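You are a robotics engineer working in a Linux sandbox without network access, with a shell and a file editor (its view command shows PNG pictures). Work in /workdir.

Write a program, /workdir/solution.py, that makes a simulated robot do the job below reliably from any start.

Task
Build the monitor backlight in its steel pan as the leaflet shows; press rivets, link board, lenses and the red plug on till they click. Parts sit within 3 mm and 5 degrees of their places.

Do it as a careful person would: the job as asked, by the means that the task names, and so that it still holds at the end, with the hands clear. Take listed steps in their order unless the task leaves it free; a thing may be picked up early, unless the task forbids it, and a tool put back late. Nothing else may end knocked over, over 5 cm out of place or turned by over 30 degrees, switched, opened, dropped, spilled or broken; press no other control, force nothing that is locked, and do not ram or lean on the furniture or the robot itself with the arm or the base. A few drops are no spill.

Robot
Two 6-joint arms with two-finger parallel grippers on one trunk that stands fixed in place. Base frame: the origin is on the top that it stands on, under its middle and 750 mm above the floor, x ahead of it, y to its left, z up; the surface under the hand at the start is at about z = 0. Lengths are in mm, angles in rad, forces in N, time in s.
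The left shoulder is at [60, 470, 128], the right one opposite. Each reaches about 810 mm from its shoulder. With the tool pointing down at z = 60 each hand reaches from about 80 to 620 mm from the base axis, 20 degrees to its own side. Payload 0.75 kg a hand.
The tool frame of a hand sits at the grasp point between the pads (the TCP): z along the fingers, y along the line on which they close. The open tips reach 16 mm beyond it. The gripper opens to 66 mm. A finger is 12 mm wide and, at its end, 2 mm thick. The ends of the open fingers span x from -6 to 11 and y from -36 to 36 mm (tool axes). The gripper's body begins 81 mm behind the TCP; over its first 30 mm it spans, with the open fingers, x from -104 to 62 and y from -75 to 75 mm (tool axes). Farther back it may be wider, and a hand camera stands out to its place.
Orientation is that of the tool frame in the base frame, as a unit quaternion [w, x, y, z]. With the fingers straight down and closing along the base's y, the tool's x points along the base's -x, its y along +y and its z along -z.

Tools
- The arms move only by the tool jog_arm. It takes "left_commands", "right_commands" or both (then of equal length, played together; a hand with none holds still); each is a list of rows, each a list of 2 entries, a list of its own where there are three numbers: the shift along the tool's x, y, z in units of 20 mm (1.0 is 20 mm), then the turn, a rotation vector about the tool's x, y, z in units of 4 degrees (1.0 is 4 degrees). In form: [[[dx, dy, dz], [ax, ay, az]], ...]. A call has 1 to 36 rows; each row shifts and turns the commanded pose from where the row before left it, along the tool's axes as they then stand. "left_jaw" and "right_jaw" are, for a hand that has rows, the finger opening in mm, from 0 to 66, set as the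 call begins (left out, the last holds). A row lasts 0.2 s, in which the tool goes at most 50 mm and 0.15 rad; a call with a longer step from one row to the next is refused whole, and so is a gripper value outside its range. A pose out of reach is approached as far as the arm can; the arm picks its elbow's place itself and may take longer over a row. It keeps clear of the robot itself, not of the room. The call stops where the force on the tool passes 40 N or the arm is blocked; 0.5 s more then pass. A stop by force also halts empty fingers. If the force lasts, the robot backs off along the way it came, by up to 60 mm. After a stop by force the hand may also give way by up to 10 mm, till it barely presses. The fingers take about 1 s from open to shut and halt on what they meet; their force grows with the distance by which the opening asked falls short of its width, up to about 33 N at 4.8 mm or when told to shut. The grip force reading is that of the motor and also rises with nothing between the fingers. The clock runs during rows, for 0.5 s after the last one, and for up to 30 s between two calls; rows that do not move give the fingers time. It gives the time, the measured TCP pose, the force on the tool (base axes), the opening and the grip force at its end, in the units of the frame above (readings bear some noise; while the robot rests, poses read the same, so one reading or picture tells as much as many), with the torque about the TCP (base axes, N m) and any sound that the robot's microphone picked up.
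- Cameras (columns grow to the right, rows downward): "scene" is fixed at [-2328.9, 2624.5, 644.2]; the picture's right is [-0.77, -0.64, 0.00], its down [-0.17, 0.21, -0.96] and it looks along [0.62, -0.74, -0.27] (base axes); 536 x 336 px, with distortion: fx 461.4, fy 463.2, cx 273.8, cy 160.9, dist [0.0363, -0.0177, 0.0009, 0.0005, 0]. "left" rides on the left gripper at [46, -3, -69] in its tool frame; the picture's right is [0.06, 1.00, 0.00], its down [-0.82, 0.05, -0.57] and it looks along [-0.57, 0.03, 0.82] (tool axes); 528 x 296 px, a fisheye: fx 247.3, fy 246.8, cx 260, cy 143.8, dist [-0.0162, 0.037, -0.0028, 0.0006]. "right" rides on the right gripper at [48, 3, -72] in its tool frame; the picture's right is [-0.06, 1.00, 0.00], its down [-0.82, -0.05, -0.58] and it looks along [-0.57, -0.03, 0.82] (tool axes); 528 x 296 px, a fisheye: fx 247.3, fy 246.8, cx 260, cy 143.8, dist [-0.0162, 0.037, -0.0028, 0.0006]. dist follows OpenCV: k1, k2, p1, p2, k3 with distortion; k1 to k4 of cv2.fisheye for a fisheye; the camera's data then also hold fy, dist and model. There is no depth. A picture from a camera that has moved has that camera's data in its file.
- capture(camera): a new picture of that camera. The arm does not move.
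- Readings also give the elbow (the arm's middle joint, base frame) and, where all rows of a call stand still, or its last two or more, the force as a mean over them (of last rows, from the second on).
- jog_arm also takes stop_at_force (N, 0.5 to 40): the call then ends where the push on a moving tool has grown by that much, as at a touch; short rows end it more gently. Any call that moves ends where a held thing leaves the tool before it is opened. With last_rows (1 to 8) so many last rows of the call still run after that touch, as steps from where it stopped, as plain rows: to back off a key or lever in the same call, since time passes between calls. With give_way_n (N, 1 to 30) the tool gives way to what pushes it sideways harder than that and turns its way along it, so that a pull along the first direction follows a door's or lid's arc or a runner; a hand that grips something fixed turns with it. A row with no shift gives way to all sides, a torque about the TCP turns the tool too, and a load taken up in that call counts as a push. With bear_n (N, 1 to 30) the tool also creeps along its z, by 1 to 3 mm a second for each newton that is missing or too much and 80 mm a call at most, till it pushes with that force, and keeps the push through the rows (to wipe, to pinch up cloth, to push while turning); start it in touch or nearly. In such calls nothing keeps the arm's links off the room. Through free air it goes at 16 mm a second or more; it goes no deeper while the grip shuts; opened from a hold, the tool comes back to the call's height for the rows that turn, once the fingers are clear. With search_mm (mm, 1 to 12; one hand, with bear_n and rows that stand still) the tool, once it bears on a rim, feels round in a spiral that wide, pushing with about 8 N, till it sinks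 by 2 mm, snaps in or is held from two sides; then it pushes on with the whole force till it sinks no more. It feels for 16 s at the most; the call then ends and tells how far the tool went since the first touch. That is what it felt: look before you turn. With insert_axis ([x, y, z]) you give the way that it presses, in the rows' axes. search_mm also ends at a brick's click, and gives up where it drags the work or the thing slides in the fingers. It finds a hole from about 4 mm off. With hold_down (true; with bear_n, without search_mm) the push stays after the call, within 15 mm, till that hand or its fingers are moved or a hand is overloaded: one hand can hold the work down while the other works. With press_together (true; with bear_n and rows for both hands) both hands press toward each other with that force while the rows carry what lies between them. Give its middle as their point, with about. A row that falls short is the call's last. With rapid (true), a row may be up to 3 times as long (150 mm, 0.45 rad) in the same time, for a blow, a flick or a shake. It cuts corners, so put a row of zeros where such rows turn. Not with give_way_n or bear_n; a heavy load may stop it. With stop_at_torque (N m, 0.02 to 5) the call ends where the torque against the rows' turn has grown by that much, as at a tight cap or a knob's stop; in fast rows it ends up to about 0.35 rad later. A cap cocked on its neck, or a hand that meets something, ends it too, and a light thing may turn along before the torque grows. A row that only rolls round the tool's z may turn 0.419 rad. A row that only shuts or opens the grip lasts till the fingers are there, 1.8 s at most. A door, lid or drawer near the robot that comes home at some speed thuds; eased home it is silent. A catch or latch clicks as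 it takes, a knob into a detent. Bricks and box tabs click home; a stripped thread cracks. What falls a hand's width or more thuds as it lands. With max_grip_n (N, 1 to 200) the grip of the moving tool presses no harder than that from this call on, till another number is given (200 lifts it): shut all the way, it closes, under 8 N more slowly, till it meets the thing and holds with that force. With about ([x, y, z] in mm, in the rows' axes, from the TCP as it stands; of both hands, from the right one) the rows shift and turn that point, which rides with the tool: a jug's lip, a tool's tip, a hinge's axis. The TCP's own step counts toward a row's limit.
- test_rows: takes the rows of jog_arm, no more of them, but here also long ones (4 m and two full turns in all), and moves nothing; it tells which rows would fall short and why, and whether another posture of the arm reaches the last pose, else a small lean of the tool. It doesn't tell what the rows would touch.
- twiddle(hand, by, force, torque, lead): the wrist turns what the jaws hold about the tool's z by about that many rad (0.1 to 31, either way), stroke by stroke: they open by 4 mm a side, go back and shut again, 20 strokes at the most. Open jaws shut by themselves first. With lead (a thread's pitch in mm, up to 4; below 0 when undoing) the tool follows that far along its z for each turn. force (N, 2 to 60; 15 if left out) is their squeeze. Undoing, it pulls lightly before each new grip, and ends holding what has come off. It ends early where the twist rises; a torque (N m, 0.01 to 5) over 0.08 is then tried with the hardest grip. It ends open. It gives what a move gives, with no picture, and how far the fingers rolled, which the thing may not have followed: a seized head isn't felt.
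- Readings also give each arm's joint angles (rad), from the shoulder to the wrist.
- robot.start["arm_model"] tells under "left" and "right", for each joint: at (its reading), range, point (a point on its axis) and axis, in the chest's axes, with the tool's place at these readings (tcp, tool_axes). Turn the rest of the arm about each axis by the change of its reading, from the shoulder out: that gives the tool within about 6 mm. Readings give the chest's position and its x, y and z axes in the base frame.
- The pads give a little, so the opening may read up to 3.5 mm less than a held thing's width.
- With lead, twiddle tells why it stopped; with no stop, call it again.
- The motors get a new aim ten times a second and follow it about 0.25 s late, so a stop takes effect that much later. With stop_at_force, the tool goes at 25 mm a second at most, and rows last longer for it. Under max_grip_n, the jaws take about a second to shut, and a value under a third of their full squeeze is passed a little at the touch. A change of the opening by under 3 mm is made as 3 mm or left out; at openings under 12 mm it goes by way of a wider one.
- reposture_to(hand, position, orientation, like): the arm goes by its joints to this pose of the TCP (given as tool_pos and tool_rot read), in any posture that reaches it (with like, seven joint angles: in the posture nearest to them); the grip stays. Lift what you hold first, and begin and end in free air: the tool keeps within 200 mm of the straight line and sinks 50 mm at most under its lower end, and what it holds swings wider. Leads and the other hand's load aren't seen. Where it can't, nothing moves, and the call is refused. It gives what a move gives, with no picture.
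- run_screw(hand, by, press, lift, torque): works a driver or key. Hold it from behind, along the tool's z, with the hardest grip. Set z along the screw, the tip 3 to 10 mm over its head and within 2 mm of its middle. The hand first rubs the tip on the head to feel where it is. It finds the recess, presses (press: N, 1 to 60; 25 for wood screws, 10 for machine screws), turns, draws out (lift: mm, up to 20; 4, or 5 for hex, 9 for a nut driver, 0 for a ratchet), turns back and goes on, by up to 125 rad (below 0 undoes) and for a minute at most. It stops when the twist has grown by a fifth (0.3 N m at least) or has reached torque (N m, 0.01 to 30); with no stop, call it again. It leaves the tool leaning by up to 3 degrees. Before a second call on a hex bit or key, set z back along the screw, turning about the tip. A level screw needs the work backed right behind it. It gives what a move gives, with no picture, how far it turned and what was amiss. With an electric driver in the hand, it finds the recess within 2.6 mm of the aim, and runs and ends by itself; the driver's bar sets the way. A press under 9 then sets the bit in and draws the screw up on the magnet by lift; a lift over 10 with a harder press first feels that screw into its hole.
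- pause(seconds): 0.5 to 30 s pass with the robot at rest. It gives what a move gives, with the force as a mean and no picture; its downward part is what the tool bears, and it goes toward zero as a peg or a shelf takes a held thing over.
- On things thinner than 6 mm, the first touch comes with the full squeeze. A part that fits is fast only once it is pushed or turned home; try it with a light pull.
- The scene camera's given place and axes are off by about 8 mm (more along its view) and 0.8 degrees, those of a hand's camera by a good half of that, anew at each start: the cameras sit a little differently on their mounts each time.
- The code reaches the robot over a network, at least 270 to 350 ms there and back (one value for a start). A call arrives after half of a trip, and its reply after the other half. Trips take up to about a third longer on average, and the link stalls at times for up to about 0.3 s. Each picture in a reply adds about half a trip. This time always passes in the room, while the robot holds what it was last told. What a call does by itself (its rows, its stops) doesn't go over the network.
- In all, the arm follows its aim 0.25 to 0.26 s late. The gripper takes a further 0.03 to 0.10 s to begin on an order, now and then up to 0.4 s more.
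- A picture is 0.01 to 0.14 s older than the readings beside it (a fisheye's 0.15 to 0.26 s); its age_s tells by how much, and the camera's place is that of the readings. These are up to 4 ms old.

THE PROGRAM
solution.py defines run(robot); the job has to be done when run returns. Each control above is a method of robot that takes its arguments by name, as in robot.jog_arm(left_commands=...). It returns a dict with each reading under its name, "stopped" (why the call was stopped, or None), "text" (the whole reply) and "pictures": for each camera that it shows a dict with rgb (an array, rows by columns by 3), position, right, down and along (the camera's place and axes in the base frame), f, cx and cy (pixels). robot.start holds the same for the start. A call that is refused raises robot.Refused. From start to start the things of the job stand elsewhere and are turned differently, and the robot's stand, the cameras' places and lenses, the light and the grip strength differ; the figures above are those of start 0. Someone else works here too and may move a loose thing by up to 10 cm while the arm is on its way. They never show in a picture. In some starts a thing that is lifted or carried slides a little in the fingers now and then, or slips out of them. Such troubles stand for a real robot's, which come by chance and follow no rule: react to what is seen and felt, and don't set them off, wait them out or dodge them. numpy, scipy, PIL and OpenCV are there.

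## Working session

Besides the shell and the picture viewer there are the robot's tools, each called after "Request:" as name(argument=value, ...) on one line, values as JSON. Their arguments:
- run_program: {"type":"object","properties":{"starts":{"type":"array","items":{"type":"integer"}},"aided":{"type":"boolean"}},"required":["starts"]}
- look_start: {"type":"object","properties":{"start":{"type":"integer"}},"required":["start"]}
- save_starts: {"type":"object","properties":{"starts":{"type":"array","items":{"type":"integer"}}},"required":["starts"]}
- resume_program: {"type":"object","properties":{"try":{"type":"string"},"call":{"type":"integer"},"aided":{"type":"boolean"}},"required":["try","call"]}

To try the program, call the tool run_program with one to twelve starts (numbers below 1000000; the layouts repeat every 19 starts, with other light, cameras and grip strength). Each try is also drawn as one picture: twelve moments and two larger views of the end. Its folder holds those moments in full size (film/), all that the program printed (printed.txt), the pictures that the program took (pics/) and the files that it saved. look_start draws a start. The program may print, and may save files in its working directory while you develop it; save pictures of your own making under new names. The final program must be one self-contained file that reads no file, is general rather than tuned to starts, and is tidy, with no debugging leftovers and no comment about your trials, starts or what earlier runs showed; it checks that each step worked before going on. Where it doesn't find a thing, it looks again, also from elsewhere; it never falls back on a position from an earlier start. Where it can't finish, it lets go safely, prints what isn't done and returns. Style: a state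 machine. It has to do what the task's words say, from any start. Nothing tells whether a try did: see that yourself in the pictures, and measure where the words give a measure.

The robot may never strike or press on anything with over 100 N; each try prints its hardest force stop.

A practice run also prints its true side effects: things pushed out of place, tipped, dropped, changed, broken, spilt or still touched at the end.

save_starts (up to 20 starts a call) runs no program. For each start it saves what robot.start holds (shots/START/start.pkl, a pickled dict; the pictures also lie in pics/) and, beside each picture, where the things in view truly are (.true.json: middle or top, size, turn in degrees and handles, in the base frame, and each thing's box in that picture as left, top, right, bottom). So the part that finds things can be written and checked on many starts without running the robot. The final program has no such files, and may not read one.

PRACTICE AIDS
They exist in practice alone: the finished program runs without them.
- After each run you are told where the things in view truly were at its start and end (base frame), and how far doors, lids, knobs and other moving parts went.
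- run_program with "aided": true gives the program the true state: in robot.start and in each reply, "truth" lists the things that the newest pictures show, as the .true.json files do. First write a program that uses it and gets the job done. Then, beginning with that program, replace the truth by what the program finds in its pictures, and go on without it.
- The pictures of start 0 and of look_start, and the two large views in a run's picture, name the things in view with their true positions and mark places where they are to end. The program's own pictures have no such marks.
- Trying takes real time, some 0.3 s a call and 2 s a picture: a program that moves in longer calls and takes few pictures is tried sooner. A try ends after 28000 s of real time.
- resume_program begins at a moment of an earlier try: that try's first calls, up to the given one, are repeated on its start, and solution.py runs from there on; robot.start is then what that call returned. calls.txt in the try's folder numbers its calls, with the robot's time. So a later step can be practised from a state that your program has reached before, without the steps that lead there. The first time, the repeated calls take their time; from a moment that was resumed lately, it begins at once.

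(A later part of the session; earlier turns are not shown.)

```bash
cd /workdir; cat src/a_math.py src/b_vision.py
```

```text
import copy

import cv2
import numpy as np
from scipy.sparse import coo_matrix
from scipy.sparse.csgraph import connected_components
from scipy.spatial import ConvexHull
from scipy.spatial.transform import Rotation

# ---------------------------------------------------------------- rigid motions

DEG = np.pi / 180
EX, EY, EZ = np.eye(3)


def unit(v):
    v = np.asarray(v, float)
    return v / (np.linalg.norm(v, axis=-1, keepdims=True) + 1e-12)


def norm(v):
    return float(np.linalg.norm(v))


def rot(vector):
    return cv2.Rodrigues(np.array(vector, float))[0]


def rotvec(matrix):
    return Rotation.from_matrix(matrix[:3, :3]).as_rotvec()


def pose(position=(0, 0, 0), rotation=None):
    rotation = np.eye(3) if rotation is None else rotation
    out = np.zeros(np.broadcast_shapes(np.shape(position)[:-1], rotation.shape[:-2]) + (4, 4))
    out[..., :3, :3], out[..., :3, 3], out[..., 3, 3] = rotation, position, 1
    return out


def inv(frame):
    return pose(-frame[:3, :3].T @ frame[:3, 3], frame[:3, :3].T)


def apply(frame, points):
    return np.asarray(points, float) @ frame[:3, :3].T + frame[:3, 3]


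def exp6(twist):
    return pose(twist[:3], rot(twist[3:]))


def log6(frame):
    return np.r_[frame[:3, 3], rotvec(frame)]


def shifted(frame, offset):
    return pose(frame[..., :3, 3] + offset, frame[..., :3, :3])


def wrap(angle, period=2 * np.pi):
    return (angle + period / 2) % period - period / 2


def about(axis, angle):
    """Rotations about the x (0), y (1) or z (2) axis."""
    a, b = (axis + 1) % 3, (axis + 2) % 3
    out = np.zeros(np.shape(angle) + (3, 3))
    out[..., axis, axis] = 1
    out[..., a, a] = out[..., b, b] = np.cos(angle)
    out[..., b, a] = np.sin(angle)
    out[..., a, b] = -out[..., b, a]
    return out


def turned(axis, angle):
    return pose(rotation=about(axis, angle))


def pointing(heading, lean=0.0):
    """A tool that points down, turned about the vertical, then leaning so that its camera looks steeper."""
    return about(2, heading) @ np.diag([-1.0, 1, -1]) @ about(1, lean)


def spread_out(frames, points):
    """The points as each of several frames carries them."""
    return points @ np.swapaxes(frames[..., :3, :3], -1, -2) + frames[..., None, :3, 3]


def line(start, end, step=30.0):
    """Poses on the straight way from one pose to another, without the first."""
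    shift, turn = end[:3, 3] - start[:3, 3], rotvec(inv(start) @ end)
    count = int(np.ceil(max(norm(shift) / step, norm(turn) / 0.12) - 1e-6))
    return [pose(start[:3, 3] + shift * k / count, start[:3, :3] @ rot(turn * k / count)) for k in range(1, count + 1)]
from a_math import *
# ---------------------------------------------------------------- seeing: solids, rays, edges

# Typical colour of a lit surface (red, green, blue) and how much its brightness may vary.
PAINTS = {
    "any": (130, 120, 110, 0.9), "table": (180, 172, 168, 0.25), "board": (62, 61, 67, 0.2),
    "steel": (150, 154, 160, 0.3), "cream": (228, 215, 198, 0.2), "white": (238, 226, 214, 0.15),
    "brass": (190, 150, 75, 0.4), "yellow": (235, 190, 90, 0.2), "hole": (35, 33, 33, 0.7),
    "pink": (215, 148, 155, 0.25), "green": (52, 112, 50, 0.3), "red": (195, 52, 42, 0.25),
    "lens": (155, 168, 176, 0.25), "black": (30, 29, 28, 0.35), "finger": (32, 30, 27, 0.35),
    "line": (190, 188, 188, 0.3),
}
PAINT_NAMES = list(PAINTS)
TO_YUV = np.array([[0.33, 0.42, 0.25], [0.6, -0.6, 0.0], [0.3, 0.3, -0.6]])
PAINT_YUV = np.array([TO_YUV @ p[:3] for p in PAINTS.values()])
PAINT_SPREAD = np.array([p[3] for p in PAINTS.values()])


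class Solid:
    """A convex body. Faces that meet at a shallow angle count as one smooth surface."""

    def __init__(self, points, paint, tracked=True):
        self.points, self.paint = np.array(points, float), PAINT_NAMES.index(paint)
        hull = ConvexHull(self.points)
        key = np.round(hull.equations * [300, 300, 300, 20] + 0.137).astype(int)
        _, first, plane_of = np.unique(key, axis=0, return_index=True, return_inverse=True)
        self.planes, plane_of = hull.equations[first], plane_of.ravel()
        self.edges = np.array([[*np.delete(tri, k), plane_of[i], plane_of[j]]
                               for i, tri in enumerate(hull.simplices)
                               for k, j in enumerate(hull.neighbors[i])
                               if i < j and plane_of[i] != plane_of[j]])
        a, b = self.edges[:, 2], self.edges[:, 3]
        self.sharp = np.sum(self.planes[a, :3] * self.planes[b, :3], 1) < 0.8
        links = coo_matrix((np.ones((~self.sharp).sum()), (a[~self.sharp], b[~self.sharp])),
                           shape=(len(first),) * 2)
        self.surface = connected_components(links, directed=False)[1]
        self.centre = (self.points.min(0) + self.points.max(0)) / 2
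        self.radius = np.linalg.norm(self.points - self.centre, axis=1).max()
        self.tracked = tracked

    def distance(self, points):
        """About how far outside of it the points are."""
        return (points @ self.planes[:, :3].T + self.planes[:, 3]).max(-1)


def box(xs, ys, zs, paint, tracked=True):
    return Solid([(x, y, z) for x in xs for y in ys for z in zs], paint, tracked)


def lathe(x, y, outline, paint, tracked=True, sides=20):
    """An upright body of revolution; outline lists (radius, height)."""
    turn = (np.arange(sides) + 0.5) * 2 * np.pi / sides
    grow = 1 + (np.pi / sides) ** 2 / 3
    return Solid([(x + grow * r * np.cos(t), y + grow * r * np.sin(t), z) for r, z in outline for t in turn],
                 paint, tracked)


def peg(x, y, radius, low, high, paint, tracked=True):
    return lathe(x, y, [(radius, low), (radius, high)], paint, tracked)


class Picture:
    """A fisheye picture; frame is the camera's pose in the frame that things are given in."""

    def __init__(self, data):
        self.focal = np.array([data["f"], data.get("fy", data["f"])], float)
        self.centre = np.array([data["cx"], data["cy"]], float)
        self.dist = np.array(data["dist"], float)[:4]
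        self.rgb = np.array(data["rgb"], np.float32)
        self.yuv = self.rgb @ TO_YUV.T.astype(np.float32)
        self.size = np.array(self.rgb.shape[1::-1])
        self.frame = np.eye(4)
        self.own = []           # (solids, pose in the camera) of the fingers and what they hold
        self.blur = 1.0

    def tint(self, factors):
        self.rgb = self.rgb * np.float32(factors)
        self.yuv = self.rgb @ TO_YUV.T.astype(np.float32)

    def bend(self, angle):
        t, k = angle * angle, self.dist
        return angle * (1 + t * (k[0] + t * (k[1] + t * (k[2] + t * k[3]))))

    def project(self, points):
        local = apply(inv(self.frame), points)
        off = np.hypot(local[..., 0], local[..., 1]) + 1e-9
        angle = np.minimum(np.arctan2(off, local[..., 2]), 1.6)
        return local[..., :2] * (self.bend(angle) / off)[..., None] * self.focal + self.centre

    def rays(self, pixels):
        flat = (np.asarray(pixels, float) - self.centre) / self.focal
        off = np.hypot(flat[..., 0], flat[..., 1]) + 1e-9
        table = np.linspace(0, 1.6, 400)
        angle = np.interp(off, self.bend(table), table)
        local = np.concatenate([flat * (np.sin(angle) / off)[..., None], np.cos(angle)[..., None]], -1)
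        return local @ self.frame[:3, :3].T

    def on_level(self, pixels, height):
        """Where these pixels' rays meet a level plane."""
        rays, eye = self.rays(pixels), self.frame[:3, 3]
        return eye + rays * ((height - eye[2]) / np.minimum(rays[..., 2], -1e-3))[..., None]

    def inside(self, pixels, margin=2.0):
        return (np.all((pixels > margin) & (pixels < self.size - 1 - margin), -1)
                & (np.linalg.norm(pixels - self.centre, axis=-1) < 1.08 * self.focal[0] - margin))

    def sample(self, pixels, image=None):
        pixels = np.asarray(pixels, np.float32)
        return cv2.remap(self.yuv if image is None else image, pixels[..., 0], pixels[..., 1],
                         cv2.INTER_LINEAR, borderMode=cv2.BORDER_REPLICATE)

    def grid(self, step):
        """Evenly spread pixels, rows by columns."""
        return np.stack(np.meshgrid(*(np.arange(step // 2, n, step) for n in self.size)), -1).astype(float)

    def balance(self, things):
        """Takes out the camera's brightness and colour cast, by the board and the table."""
        pixels = self.grid(9).reshape(-1, 2)
        pixels = pixels[self.inside(pixels)]
        near, _, paint, up = cast(self.frame[:3, 3], self.rays(pixels), things + self.riders())
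        seen, ratios = self.sample(pixels[None], self.rgb)[0], []
        for name, share in (("board", 1), ("table", 3)):
            mine = (paint == PAINT_NAMES.index(name)) & (up > 0.9) & (near > 1 / 450)
            ratios.append((np.array(PAINTS[name][:3]) / (seen[mine] + 1))[::share])
        ratios = np.vstack(ratios)
        if len(ratios) < 30:
            return None
        level = ratios.mean(1, keepdims=True)
        factors = np.median(ratios / level, 0) * np.median(level)
        self.tint(factors)
        return factors

    def riders(self):
        return [(solids, self.frame @ place) for solids, place in self.own]


def cast(eye, rays, things):
    """For each ray the nearest surface: 1/distance, a number for the surface, its paint, its normal's z."""
    rays = np.ascontiguousarray(rays, np.float32)
    near = np.zeros(len(rays), np.float32)
    label, paint, up = np.zeros(len(rays), int), np.zeros(len(rays), int), np.ones(len(rays))
    for number, (solids, place) in enumerate(things):
        origin = apply(inv(place), eye)
        local = (place[:3, :3].T.astype(np.float32) @ rays.T)
        for count, solid in enumerate(solids):
            to = solid.centre - origin
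            reach = to @ to - solid.radius ** 2
            some = (np.flatnonzero(to.astype(np.float32) @ local > np.sqrt(reach)) if reach > 0
                    else np.arange(len(rays)))
            height = solid.planes[:, :3] @ origin + solid.planes[:, 3]
            front = height > 0
            if not len(some) or not front.any():
                continue
            slopes = (-solid.planes[:, :3] / np.where(np.abs(height) < 1e-6, -1e-6, height)[:, None])
            part = local[:, some]
            entries = slopes[front].astype(np.float32) @ part
            entry = entries.min(0)
            hit = (entry > near[some]) & (entry >= (slopes[~front].astype(np.float32) @ part).max(0))
            plane = np.flatnonzero(front)[entries[:, hit].argmin(0)]
            some = some[hit]
            near[some], paint[some] = entry[hit], solid.paint
            label[some] = (number + 1) * 100000 + count * 100 + solid.surface[plane] % 100
            up[some] = solid.planes[plane, :3] @ place[2, :3]
    return near, label, paint, up


def edge_points(picture, things, spacing):
    """Points along the sharp edges and outlines of the things, with the edges' directions."""
    eye, found = picture.frame[:3, 3], []
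    for number, (solids, place) in enumerate(things):
        origin = apply(inv(place), eye)
        for count, solid in enumerate(solids):
            if solid.tracked:
                front = solid.planes[:, :3] @ origin + solid.planes[:, 3] > 0
                a, b = front[solid.edges[:, 2]], front[solid.edges[:, 3]]
                ends = solid.edges[(a != b) | (a & solid.sharp), :2]
                found.append(np.c_[apply(place, solid.points[ends]).reshape(-1, 6), ends,
                                   np.full((len(ends), 2), (number, count))])
    found = np.vstack(found)
    start, step = found[:, :3], found[:, 3:6] - found[:, :3]
    length = np.linalg.norm(step, axis=1)
    foot = np.clip(np.sum((eye - start) * step, 1) / length ** 2, 0, 1)
    share = length * picture.focal[0] / np.linalg.norm(start + foot[:, None] * step - eye, axis=1) / spacing
    share = np.minimum(share, 70)
    total = np.r_[0, np.cumsum(share)]
    marks = np.arange(0.5, total[-1])
    edge = np.searchsorted(total, marks) - 1
    along = (marks - total[edge]) / share[edge]
    return start[edge] + along[:, None] * step[edge], unit(step[edge]), np.c_[found[edge, 6:], along]


class Profiles:
    """Short lines across the expected edges, each with how well the picture fits at every shift."""
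    HALF, FINE, RUNS = 4, 3, 6

    def __init__(self, picture, moving, fixed, reach, spacing, most, coarse=1):
        eye, things = picture.frame[:3, 3], list(moving) + list(fixed) + picture.riders()
        points, directions, source = edge_points(picture, moving, spacing)
        pixels = picture.project(points)
        tangent = picture.project(points + 0.2 * directions) - pixels
        distance = np.linalg.norm(points - eye, axis=1)
        keep = np.flatnonzero(picture.inside(pixels, self.HALF * coarse)
                              & (np.linalg.norm(tangent, axis=1) * distance > 0.04 * picture.focal[0]))
        near = cast(eye, unit(points[keep] - eye), things)[0]
        keep = keep[near * (distance[keep] - 0.6) < 1]
        keep = keep[np.linspace(0, len(keep) - 1, min(most, len(keep))).astype(int)]
        self.picture, self.points, self.pixels, self.source = picture, points[keep], pixels[keep], source[keep]
        tangent = unit(tangent[keep])
        self.normals = tangent[:, ::-1] * [1, -1]
        self.shifts = np.arange(-2 * reach, 2 * reach + 1) * 0.5 * coarse
        self.cost = np.zeros((0, len(self.shifts)))
        if len(keep):
            self.compare(things, tangent, reach, coarse)

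    def compare(self, things, tangent, reach, coarse):
        picture, count, half = self.picture, len(self.points), self.HALF
        fine = (np.arange(-(half + 2) * self.FINE, (half + 2) * self.FINE) + 0.5) / self.FINE
        lines = self.pixels[:, None] + coarse * fine[:, None] * self.normals[:, None]
        _, label, paint, up = (v.reshape(count, -1) for v in
                               cast(picture.frame[:3, 3], picture.rays(lines).reshape(-1, 3), things))
        run = np.c_[np.zeros(count, int), np.cumsum(label[:, 1:] != label[:, :-1], 1)]
        member = np.minimum(run, self.RUNS - 1)[..., None] == np.arange(self.RUNS)
        blur = picture.blur if coarse == 1 else np.hypot(picture.blur / coarse, 0.6)
        kernel = np.exp(-0.5 * ((np.arange(-half, half + 1)[:, None] - fine) / blur) ** 2)
        mix = (kernel / kernel.sum(1, keepdims=True)) @ member
        rows, first = np.arange(count)[:, None], member.argmax(1)
        paint, side = paint[rows, first], np.clip(1 - up[rows, first], 0, 1) * (paint[rows, first] > 0)
        colour = PAINT_YUV[paint] * (1 - 0.4 * side)[..., None]
        spread = PAINT_SPREAD[paint] + 0.25 * side
        image = picture.yuv if coarse == 1 else cv2.GaussianBlur(picture.yuv, (0, 0), 0.6 * coarse)
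        steps = np.arange(-2 * (half + reach), 2 * (half + reach) + 1) * 0.5 * coarse
        lines = self.pixels[:, None] + steps[:, None] * self.normals[:, None]
        seen = sum(picture.sample(lines + k * coarse * tangent[:, None], image) for k in (-1, 0, 1)) / 3
        window = np.arange(len(self.shifts)) + 2 * np.arange(2 * half + 1)[:, None]
        level = np.maximum(seen[:, window[:, 2 * reach], 0].mean(1), 20)
        slope = np.linspace(-1, 1, 2 * half + 1)
        misfit = 0
        for channel in range(3):
            mean = (mix @ colour[..., channel, None])
            own = spread * np.abs(colour[..., channel]) + (4 + 0.07 * colour[..., 0] if channel else 3)
            tint = (mix @ colour[..., 0, None]) * (0.1 if channel else 0)
            noise = (1.2 + 0.012 * level)[:, None, None] ** 2
            cover = ((mix * own[:, None] ** 2) @ mix.transpose(0, 2, 1) + 0.1 * mean * mean.transpose(0, 2, 1)
                     + tint * tint.transpose(0, 2, 1) + noise * (np.eye(len(slope)) + np.outer(slope, slope)))
            miss = seen[:, window, channel] - mean
            misfit = misfit + np.sum(miss * np.linalg.solve(cover, miss), 1)
        self.misfit = misfit
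        self.cost = 5.0 * np.log1p(misfit / 12)
        self.cost -= self.cost.min(1, keepdims=True)

    def measure(self, expected, leeway):
        """Each line's edge position near the expected one, and how much it is to be trusted."""
        shifts, rows = self.shifts, np.arange(len(self.cost))
        pull = self.cost + 0.5 * ((shifts - expected[:, None]) / leeway) ** 2
        best = np.clip(pull.argmin(1), 1, len(shifts) - 2)
        for _ in range(2):
            best = np.clip(best + np.stack([self.cost[rows, best + k] for k in (-1, 0, 1)]).argmin(0) - 1,
                           1, len(shifts) - 2)
        a, b, c = (self.misfit[rows, best + k] for k in (-1, 0, 1))
        step, bend = shifts[1] - shifts[0], np.maximum(a - 2 * b + c, 1e-6)
        found = shifts[best] + step * np.clip(0.5 * (a - c) / bend, -1, 1)
        variance = step ** 2 * ((12 + b) / (5 * bend) + 0.2)
        weight = 1 / variance / (1 + (found - expected) ** 2 / (leeway ** 2 + variance)) ** 2
        return found, weight * (b <= np.minimum(a, c)) / (1 + 0.3 * self.cost[rows, best] + (b / 120) ** 2)


class Fit:
    """Moves things rigidly till their edges lie on those in the pictures.

    The motion is a twist in the frame pivot; sigma says how far each part of it may be expected to go.
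    Results: motion (to be applied from the left), spread (of the twist) and support (0 to 1).
    """

    def __init__(self, pictures, moving, fixed, pivot, sigma, stages, spacing=3.0, most=500):
        twist, prior = np.zeros(6), np.diag(1 / np.array(sigma, float) ** 2)
        self.support, self.count, information = 0.0, 0, prior
        for coarse, reach in stages:
            motion = pivot @ exp6(twist) @ inv(pivot)
            placed = [(solids, motion @ place) for solids, place in moving]
            self.lines = [Profiles(p, placed, fixed, reach, spacing * coarse, most, coarse) for p in pictures]
            self.lines = [lines for lines in self.lines if len(lines.points)]
            if not self.lines:
                break
            slopes = [self.slopes(lines, pivot, twist) for lines in self.lines]
            joined, change = np.vstack(slopes), np.zeros(6)
            for leeway in np.geomspace(0.6 * reach, 0.45, 3 + reach) * coarse:
                found, weight = np.hstack([lines.measure(s @ change, leeway) for lines, s in zip(self.lines, slopes)])
                weight = weight / (1 + len(weight) / 100)
                information = joined.T @ (joined * weight[:, None]) + prior
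                change = np.linalg.solve(information, joined.T @ (weight * found) - prior @ twist)
            twist = twist + change
            self.found, self.weight, self.miss = found, weight, found - joined @ change
            self.count = len(found)
            self.support = float(np.mean((np.abs(self.miss) < 0.8 * coarse)
                                         & (weight * (1 + len(weight) / 100) * coarse ** 2 > 0.8)))
        self.twist, self.motion = twist, pivot @ exp6(twist) @ inv(pivot)
        self.cover = np.linalg.inv(information)
        self.spread = np.sqrt(np.diag(self.cover))

    @staticmethod
    def slopes(lines, pivot, twist):
        local = apply(inv(pivot @ exp6(twist)), lines.points)
        steps = np.array([0.05] * 3 + [5e-4] * 3)
        return np.stack([np.sum((lines.picture.project(apply(pivot @ exp6(twist + d), local)) - lines.pixels)
                                * lines.normals, 1) for d in np.diag(steps)], 1) / steps
```

```bash
cd /workdir; cat src/c_shapes.py src/d_arm.py src/e_move.py
```

```text
from b_vision import *
# ---------------------------------------------------------------- shapes (mm)
# The kit's frame has its origin on the table under the pan's middle, x away from the robot, y to its left.

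BOARD_TOP, BOARD_X, BOARD_Y = 7.0, 160.0, 320.0
RIB_X, RIB_TOP, BAR_LEVEL = 34.0, 13.8, 15.0
PIN_Y, BOSS_Y, BLADE_Y = 70.0, -88.0, 92.0
LED_YS = (46.0, -6.0, -58.0)
REST_YS, REST_TOP = (185.0, 250.0), 15.0
RIVET_HOLDERS, PLUG_HOLDER, HOLDER_TOP = ((-20.0, -250.0), (-20.0, -200.0)), (122.1, 0.0), 15.7


def kit_shape():
    """What is fixed: table, board, the pan's jig and the holders."""
    top = BOARD_TOP
    solids = [box((-330, 600), (-600, 700), (-5, 0), "table", False),
              box((-BOARD_X, BOARD_X), (-BOARD_Y, BOARD_Y), (0, top), "board"),
              box((113.1, 131.1), (-12.8, 12.8), (top, HOLDER_TOP), "pink"),
              box((119.4, 124.8), (-6.5, 6.5), (HOLDER_TOP - 0.1, HOLDER_TOP + 0.02), "hole")]
    for x, y in RIVET_HOLDERS:
        solids += [box((x - 8.8, x + 8.8), (y - 8.8, y + 8.8), (top, HOLDER_TOP), "pink"),
                   box((x - 2.4, x + 2.4), (y - 2.4, y + 2.4), (HOLDER_TOP - 0.1, HOLDER_TOP + 0.02), "hole")]
    for s in (-1, 1):
        solids += [box((s * 68.9, s * 80.7), (-91.9, 91.9), (top, 15.6), "cream"),
                   box((-50.9, 50.9), (s * 115.9, s * 127.6), (top, 15.6), "cream"),
                   box((s * 152.5, s * 153.4), (-312, 312), (top - 0.1, top + 0.02), "line"),
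                   box((-152, 152), (s * 312.5, s * 313.4), (top - 0.1, top + 0.02), "line")]
        solids += [box((s * 46, s * 54), (y - 15, y + 15), (top, REST_TOP), "pink") for y in REST_YS]
    return solids


def pan_shape():
    """The pan, which has a millimetre of play in its jig."""
    top, floor, rim = BOARD_TOP, 10.5, 18.3
    solids = [box((-67, 67), (-114, 114), (top, floor), "steel", False),
              peg(0, BLADE_Y, 3.9, floor, 18.2, "cream"), peg(0, BLADE_Y, 1.6, 18.2, 23.8, "cream"),
              box((-5.65, 5.65), (-90, -50), (floor - 0.1, floor + 0.02), "white"),
              box((54.2, 65.6), (59.3, 80.6), (floor, 25.6), "black")]
    for s in (-1, 1):
        for heights, tracked in (((floor, rim), True), ((top, floor), False)):
            solids += [box((s * 65.85, s * 68), (-115, 115), heights, "steel", tracked),
                       box((-68, 68), (s * 112.85, s * 115), heights, "steel", tracked)]
        x = s * RIB_X
        solids += [box((x - 5.5, x + 5.5), (-83, 99.4), (floor, RIB_TOP), "steel"),
                   peg(x, BOSS_Y, 5.5, floor, RIB_TOP, "steel"),
                   peg(x, BOSS_Y, 1.9, RIB_TOP - 0.1, RIB_TOP + 0.02, "hole"),
                   peg(x, PIN_Y, 1.7, RIB_TOP, 21.3, "steel")]
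    return solids


def bar_shape():
    """Origin under its middle, y toward the brass blade."""
    solids = [box((-9.2, 9.2), (-100, 100), (0, 3), "white"),
              box((-2.9, 2.9), (BLADE_Y - 1.1, BLADE_Y + 1.1), (3, 8.5), "brass")]
    solids += [peg(0, y, 2.1, 2.9, 3.02, "hole") for y in (PIN_Y, BOSS_Y)]
    for y in LED_YS:
        solids += [peg(0, y, 3.85, 3, 5.1, "white"), box((-1.6, 1.6), (y - 1.6, y + 1.6), (6, 6.12), "yellow")]
    return solids


def rivet_shape():
    """Origin under the head, z up through it."""
    return [peg(0, 0, 5.8, 0, 9, "black"), lathe(0, 0, [(1.6, -7), (2.2, -6), (2.2, 0)], "black")]


def link_shape():
    """Origin under the middle of the green board, x along it, z toward the plug's socket."""
    solids = [box((-44, 44), (-8, 8), (0, 1.9), "green"), box((-9.1, 9.1), (-5.4, 5.4), (1.9, 9.8), "cream"),
              box((-6.5, 6.5), (-2.7, 2.7), (9.7, 9.82), "hole"), peg(0, 0, 4.7, -6.9, 0, "cream")]
    return solids + [box((x - 6.1, x + 6.1), (-4.5, 4.5), (-7, 0), "cream") for x in (-RIB_X, RIB_X)]


def lens_shape():
    """Origin in the middle of its flat side, which has the hole; z toward the dome."""
    return [lathe(0, 0, [(8.4, 0), (8.4, 7.3), (7.9, 8.0), (6.5, 9.0), (3.5, 10)], "lens"),
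            peg(0, 0, 4.15, -0.02, 0.1, "lens")]


def plug_shape():
    """Origin where the nose leaves the body, z away from the nose, x toward the cord."""
    return [box((-8.9, 8.9), (-5.5, 5.5), (0, 12.7), "red"), box((-6.1, 6.1), (-2.1, 2.1), (-6.8, 0), "cream")]


def finger_shape():
    """The finger on the +y side, shut. Origin between the fingers' ends, axes those of the tool."""
    def block(profile, ys):
        return [(x, y, z) for x, z in profile for y in ys]
    waist = block(((12.8, -40), (-19.2, -40)), (3.93, 19.4))
    return [Solid(block(((4.95, 0), (-4.95, 0)), (-0.05, 1.6)) + waist, "finger"),
            Solid(waist + block(((19, -56), (-31, -71)), (5, 24)), "finger", False),
            Solid(block(((18, -54), (24, -58), (26, -64), (24, -72), (16, -100), (-30, -100), (-31, -71)), (5, 27)),
                  "finger", False),
            Solid(block(((14, -73), (-28, -73), (14, -110), (-28, -110)), (7, 42)), "finger", False)]


KIT, FINGER = kit_shape(), finger_shape()
OTHER_FINGER = [Solid(s.points * [1, -1, 1], "finger", s.tracked) for s in FINGER]


def fingers(opening):
    return [(FINGER, pose((0, opening / 2, 0))), (OTHER_FINGER, pose((0, -opening / 2, 0)))]
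from c_shapes import *
# ---------------------------------------------------------------- one arm: geometry and its errors

UPPER_ARM, FOREARM, WRIST = np.array([59.55, 0, 300.0]), 300.0, 199.7
TOOL = rot(EY * np.pi / 2)
TIP = pose((3.4, 0, 15.5))              # between the fingers' ends, seen from the TCP
FOCUS = pose((0, 0, 100))               # ahead of a camera, where its errors are measured
READING_COVER = np.diag(np.array([0.15, 0.15, 0.15, 0.0012, 0.0012, 0.0012]) ** 2)
JOINT_LOW = np.array([-3.0, -1.7, 0.42, -2.9, 0.2, -3.0])
JOINT_HIGH = np.array([3.0, 1.18, 3.0, 2.9, 2.15, 3.0])


class Kinematics:
    """Joint angles to fingertips in the kit's frame, with the errors that pictures have revealed."""

    def __init__(self, side):
        self.side, self.sign = side, -1.0 if side == "left" else 1.0
        self.shoulder = np.array([60, -470 * self.sign, 128])
        self.offsets, self.base = np.zeros(6), np.eye(4)
        along = unit([-0.579, -0.0345 * self.sign, 0.8147])
        across = unit(np.cross(along, np.cross([-0.0602 * self.sign, 0.998, 0], along)))
        self.camera = self.mount = pose((48, 0, -88), np.c_[across, np.cross(along, across), along])
        self.mount_weight = np.diag(1 / np.array([6, 6, 6, 0.01, 0.01, 0.01]) ** 2)
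        self.sightings, self.cover = [], np.eye(18)

    def chain(self, q):
        """The joints' axes, a point on each, and the TCP, all in the base frame."""
        s = self.sign
        first = about(2, s * q[0])
        second = first @ about(1, q[1])
        third = second @ about(1, q[2] - np.pi / 2)
        fourth = third @ about(0, s * q[3])
        fifth = fourth @ about(1, q[4])
        elbow = self.shoulder + second @ UPPER_ARM
        wrist = elbow + third[:, 0] * FOREARM
        axes = np.array([s * EZ, first[:, 1], first[:, 1], s * third[:, 0], fourth[:, 1], s * fifth[:, 0]])
        points = np.array([self.shoulder, self.shoulder, elbow, wrist, wrist, wrist])
        return axes, points, pose(wrist + fifth[:, 0] * WRIST, fifth @ about(0, s * q[5]) @ TOOL)

    def solve(self, tcp):
        """The joint angles for TCP poses in the base frame; the arm is stretched where one is too far."""
        to = tcp[..., :3, 3] - tcp[..., :3, 2] * WRIST - self.shoulder
        upper, skew, span = norm(UPPER_ARM), np.arctan2(UPPER_ARM[0], UPPER_ARM[2]), np.linalg.norm(to, axis=-1)
        lift = np.arccos(np.clip((upper ** 2 + span ** 2 - FOREARM ** 2) / (2 * upper * span), -1, 1))
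        fold = np.arccos(np.clip((upper ** 2 + FOREARM ** 2 - span ** 2) / (2 * upper * FOREARM), -1, 1))
        turn = np.arctan2(to[..., 1], to[..., 0])
        shoulder = np.arctan2(np.hypot(to[..., 0], to[..., 1]), to[..., 2]) - lift - skew
        elbow = np.pi - fold + skew
        rest = about(1, np.pi / 2 - shoulder - elbow) @ about(2, -turn) @ tcp[..., :3, :3] @ TOOL.T
        return np.stack([self.sign * turn, shoulder, elbow,
                         self.sign * np.arctan2(rest[..., 1, 0], -rest[..., 2, 0]),
                         np.arccos(np.clip(rest[..., 0, 0], -1, 1)),
                         self.sign * np.arctan2(rest[..., 0, 1], rest[..., 0, 2])], -1)

    def tip_at(self, q):
        return self.base @ self.chain(q + self.offsets)[2] @ TIP

    def joints_for(self, tip):
        return self.solve(inv(self.base) @ tip @ inv(TIP)) - self.offsets

    def slopes(self, q, point):
        """How a point that rides on the hand shifts, and how the hand turns, with each joint."""
        axes, points, _ = self.chain(q + self.offsets)
        axes = axes @ self.base[:3, :3].T
        return np.r_[np.cross(axes, point - apply(self.base, points)).T, axes.T]

    def view_slopes(self, q):
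        """The camera's focus and how it moves with the joints' offsets, the base and the camera's mount."""
        focus = self.tip_at(q) @ self.camera @ FOCUS
        base = np.eye(6)
        base[:3, 3:] = np.cross(np.eye(3), focus[:3, 3]).T
        return focus, np.c_[np.kron(np.eye(2), focus[:3, :3].T) @ np.c_[self.slopes(q, focus[:3, 3]), base], np.eye(6)]

    def calibrate(self, rounds=1):
        """Fits the errors to the sightings: (joint angles, the focus as seen, that pose's covariance)."""
        prior = np.diag(1 / np.r_[0.01, 0.02, 0.02, 0.04, 0.04, 0.06, 500, 500, 3, 0.005, 0.005, 1, np.ones(6)] ** 2)
        prior[12:, 12:] = self.mount_weight
        for _ in range(rounds):
            state = np.r_[self.offsets, 0, 0, self.base[2, 3], rotvec(self.base)[:2], 0,
                          log6(inv(self.mount @ FOCUS) @ self.camera @ FOCUS)]
            information, pull = prior.copy(), -prior @ state
            rows = []
            for q, seen, cover in self.sightings:
                focus, slopes = self.view_slopes(q)
                rows.append((slopes, log6(inv(focus) @ seen), np.linalg.inv(cover + READING_COVER)))
            misses = np.array([miss @ weight @ miss for _, miss, weight in rows])
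            for (slopes, miss, weight), trust in zip(rows, 1 / (1 + misses / max(15, 2 * np.median(misses)))):
                information += trust * slopes.T @ weight @ slopes
                pull += trust * slopes.T @ weight @ miss
            self.cover = np.linalg.inv(information)
            step = self.cover @ pull
            self.offsets = self.offsets + step[:6]
            self.base = exp6(step[6:12]) @ self.base
            self.camera = self.camera @ FOCUS @ exp6(step[12:]) @ inv(FOCUS)
        return misses
from d_arm import *
# ---------------------------------------------------------------- one arm: moving

STIFFNESS = np.array([83.0, 260.0, 230.0, 45.0, 80.0, 10.4]) * 1000     # N mm per rad
STILL = [[0, 0, 0], [0, 0, 0]]


class Arm(Kinematics):
    """Moves the fingertips to poses in the kit's frame, leading each joint by what holds it back.

    A Kalman filter keeps track of that: six frictions, the weight that makes the arm sag, six wandering offsets.
    """

    def __init__(self, side, link):
        super().__init__(side)
        self.link = link
        self.aim = self.solve(self.tcp)
        self.drag = np.r_[3.5, 12, 8.5, 3, 3.5, 6, 6000, np.zeros(6)] / 1000
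        self.doubt = np.diag(np.r_[1.2, 2.5, 2.5, 1, 1.5, 1.5, 2500, np.full(6, 3)] / 1000) ** 2
        self.blur, self.colours = 1.0, np.ones(3)       # of its camera
        self.load = None                                # (part, its pose between the fingers)

    def reading(self, name):
        return self.link.reply[f"{self.side}_{name}"]

    @property
    def tcp(self):
        w, x, y, z = self.reading("tool_rot")
        return pose(self.reading("tool_pos"), Rotation.from_quat([x, y, z, w]).as_matrix())

    @property
    def joints(self):
        return self.solve(self.tcp)

    @property
    def tip(self):
        return self.tip_at(self.joints)

    @property
    def opening(self):
        return float(self.reading("grip_width"))

    def send(self, aims, speed=40.0, jaw=None, rest=0, **options):
        """Plays joint aims as rows of tool steps. Returns False if the robot stopped short."""
        steps, last = [], self.aim
        for aim in aims:
            count, excess = 0, 2
            while excess > 1:
                count = max(count + 1, int(count * excess))
                frames = [self.chain(q)[2] for q in np.linspace(last, aim, count + 1)]
                piece = np.array([log6(inv(a) @ b) for a, b in zip(frames, frames[1:])])
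                excess = max(np.linalg.norm(piece[:, :3], axis=1).max() / speed,
                             np.linalg.norm(piece[:, 3:], axis=1).max() / 0.14, np.abs(aim - last).max() / count / 0.2)
            steps += list(piece)
            last = aim
        rows = [[(s[:3] / 20).tolist(), (s[3:] / (4 * DEG)).tolist()] for s in steps] + [STILL] * rest
        if jaw is not None:
            options[f"{self.side}_jaw"] = float(np.clip(jaw, 0, 66))
        for first in range(0, len(rows), 36):
            reply = self.link.call("jog_arm", **{f"{self.side}_commands": rows[first:first + 36]}, **options)
            if reply["stopped"] or "now the measured one" in reply["text"]:
                self.aim = self.joints
                return False
        self.aim = last
        return True

    def anchor(self, q):
        """Goes to these joint angles, and makes sure that the robot's aim is exactly that."""
        self.send([q])
        tcp = self.chain(q)[2]
        x, y, z, w = Rotation.from_matrix(tcp[:3, :3]).as_quat()
        self.link.call("reposture_to", hand=self.side, position=tcp[:3, 3].tolist(), orientation=[w, x, y, z])
        self.aim = q

    def leads(self, q, ways):
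        """The matrix that turns the filter's state into each joint's lead; ways are 1, -1 or 0 for at rest."""
        hand = apply(self.tip_at(q), (0, 0, -95))
        return np.c_[np.diag(ways), self.slopes(q, hand)[2] / STIFFNESS, np.eye(6)]

    def scatter(self, q, shift, turn):
        """The covariance of the joints when the TCP scatters by so many mm and rad."""
        back = np.linalg.pinv(self.slopes(q, self.tip_at(q)[:3, 3]))
        return back @ np.diag(np.repeat([shift, turn], 3) ** 2) @ back.T

    def follow(self, path, free=True, **options):
        """Goes through these joint angles. In free air, it learns from how far each joint stays behind."""
        start = last = self.joints
        aims, ways, run = [], np.zeros(6), np.zeros(6)
        for q in path:
            moves = np.abs(q - last) > 6e-4
            now = np.sign(q - last) * moves
            run = np.where(now * ways < 0, 0, run) + np.abs(q - last) * moves
            ways = np.where(moves, now, ways)
            lead, step = self.leads(q, now) @ self.drag, (q - last) * moves
            if not aims and np.abs(lead + last - self.aim).max() > 0.008 and np.abs(step).max() > 0.004:
                aims.append(self.aim + 0.8 * (lead + last - self.aim))
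            last = last + step
            aims.append(last + lead)
        done = self.send(aims, **options)
        q = self.joints
        kept = np.exp(-np.abs(q - start).max() / 1.2)
        fade = np.r_[np.ones(7), np.full(6, kept)]
        self.drag, self.doubt = self.drag * fade, self.doubt * np.outer(fade, fade)
        self.doubt[7:, 7:] += (1.01 - kept ** 2) * self.scatter(q, 1.5, 0.003)
        if done and free:
            moved = (run > 0.01) | ((q - start) * ways > 0.0015)
            self.learn(self.leads(q, ways * moved), self.aim - q,
                       self.scatter(q, 0.35, 0.0023) + np.diag(np.where(moved, 0.0008, self.drag[:6]) ** 2))
        return done

    def learn(self, leads, seen, noise):
        miss, cover = seen - leads @ self.drag, leads @ self.doubt @ leads.T + noise
        cover = cover * max(1, miss @ np.linalg.solve(cover, miss) / 25)
        gain = self.doubt @ leads.T @ np.linalg.inv(cover)
        self.drag, self.doubt = self.drag + gain @ miss, self.doubt - gain @ leads @ self.doubt

    def glide(self, tip, speed=40.0, **options):
        """Moves the fingertips along a straight line."""
        path = line(self.tip, tip, 0.9 * speed) or [tip]
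        return self.follow(list(self.joints_for(np.array(path))), speed=max(speed, 20), **options)

    def jaws(self, opening, rest=4):
        self.send([], jaw=opening, rest=rest)

    def bearing(self, tip, force):
        """The joint aims that hold the fingertips at a pose while they push with a force."""
        q = self.joints_for(tip)
        return q + self.leads(q, np.zeros(6)) @ self.drag + self.slopes(q, tip[:3, 3])[:3].T @ force / STIFFNESS

    def relax(self):
        """Joint aims in the middle of each joint's friction, where they hold it best."""
        return self.bearing(self.tip, np.zeros(3))

    def settle(self, tip, across=0.6, along=0.8, tries=6):
        """Corrects the fingertips' place till it is this near, level and in height. Gives what is left."""
        for _ in range(tries):
            q, now = self.joints, self.tip
            miss, turn = tip[:3, 3] - now[:3, 3], rotvec(tip @ inv(now))
            slopes, step = self.slopes(q, now[:3, 3]), np.zeros(6)
            if norm(turn) > 1.5 * DEG:
                step = self.joints_for(tip) - q
            elif abs(miss[2]) > along or norm(miss[:2]) > 2.0:
                step[:3] = np.linalg.solve(slopes[:3, :3], miss)
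            elif norm(miss[:2]) > across:
                weights = np.array([0.3, 0, 0.1, 1, 1, 0])
                step = weights * np.linalg.lstsq(slopes[:2] * weights, miss[:2], rcond=None)[0]
            else:
                break
            self.follow([q + step])
        return self.tip[:3, 3] - tip[:3, 3]
```

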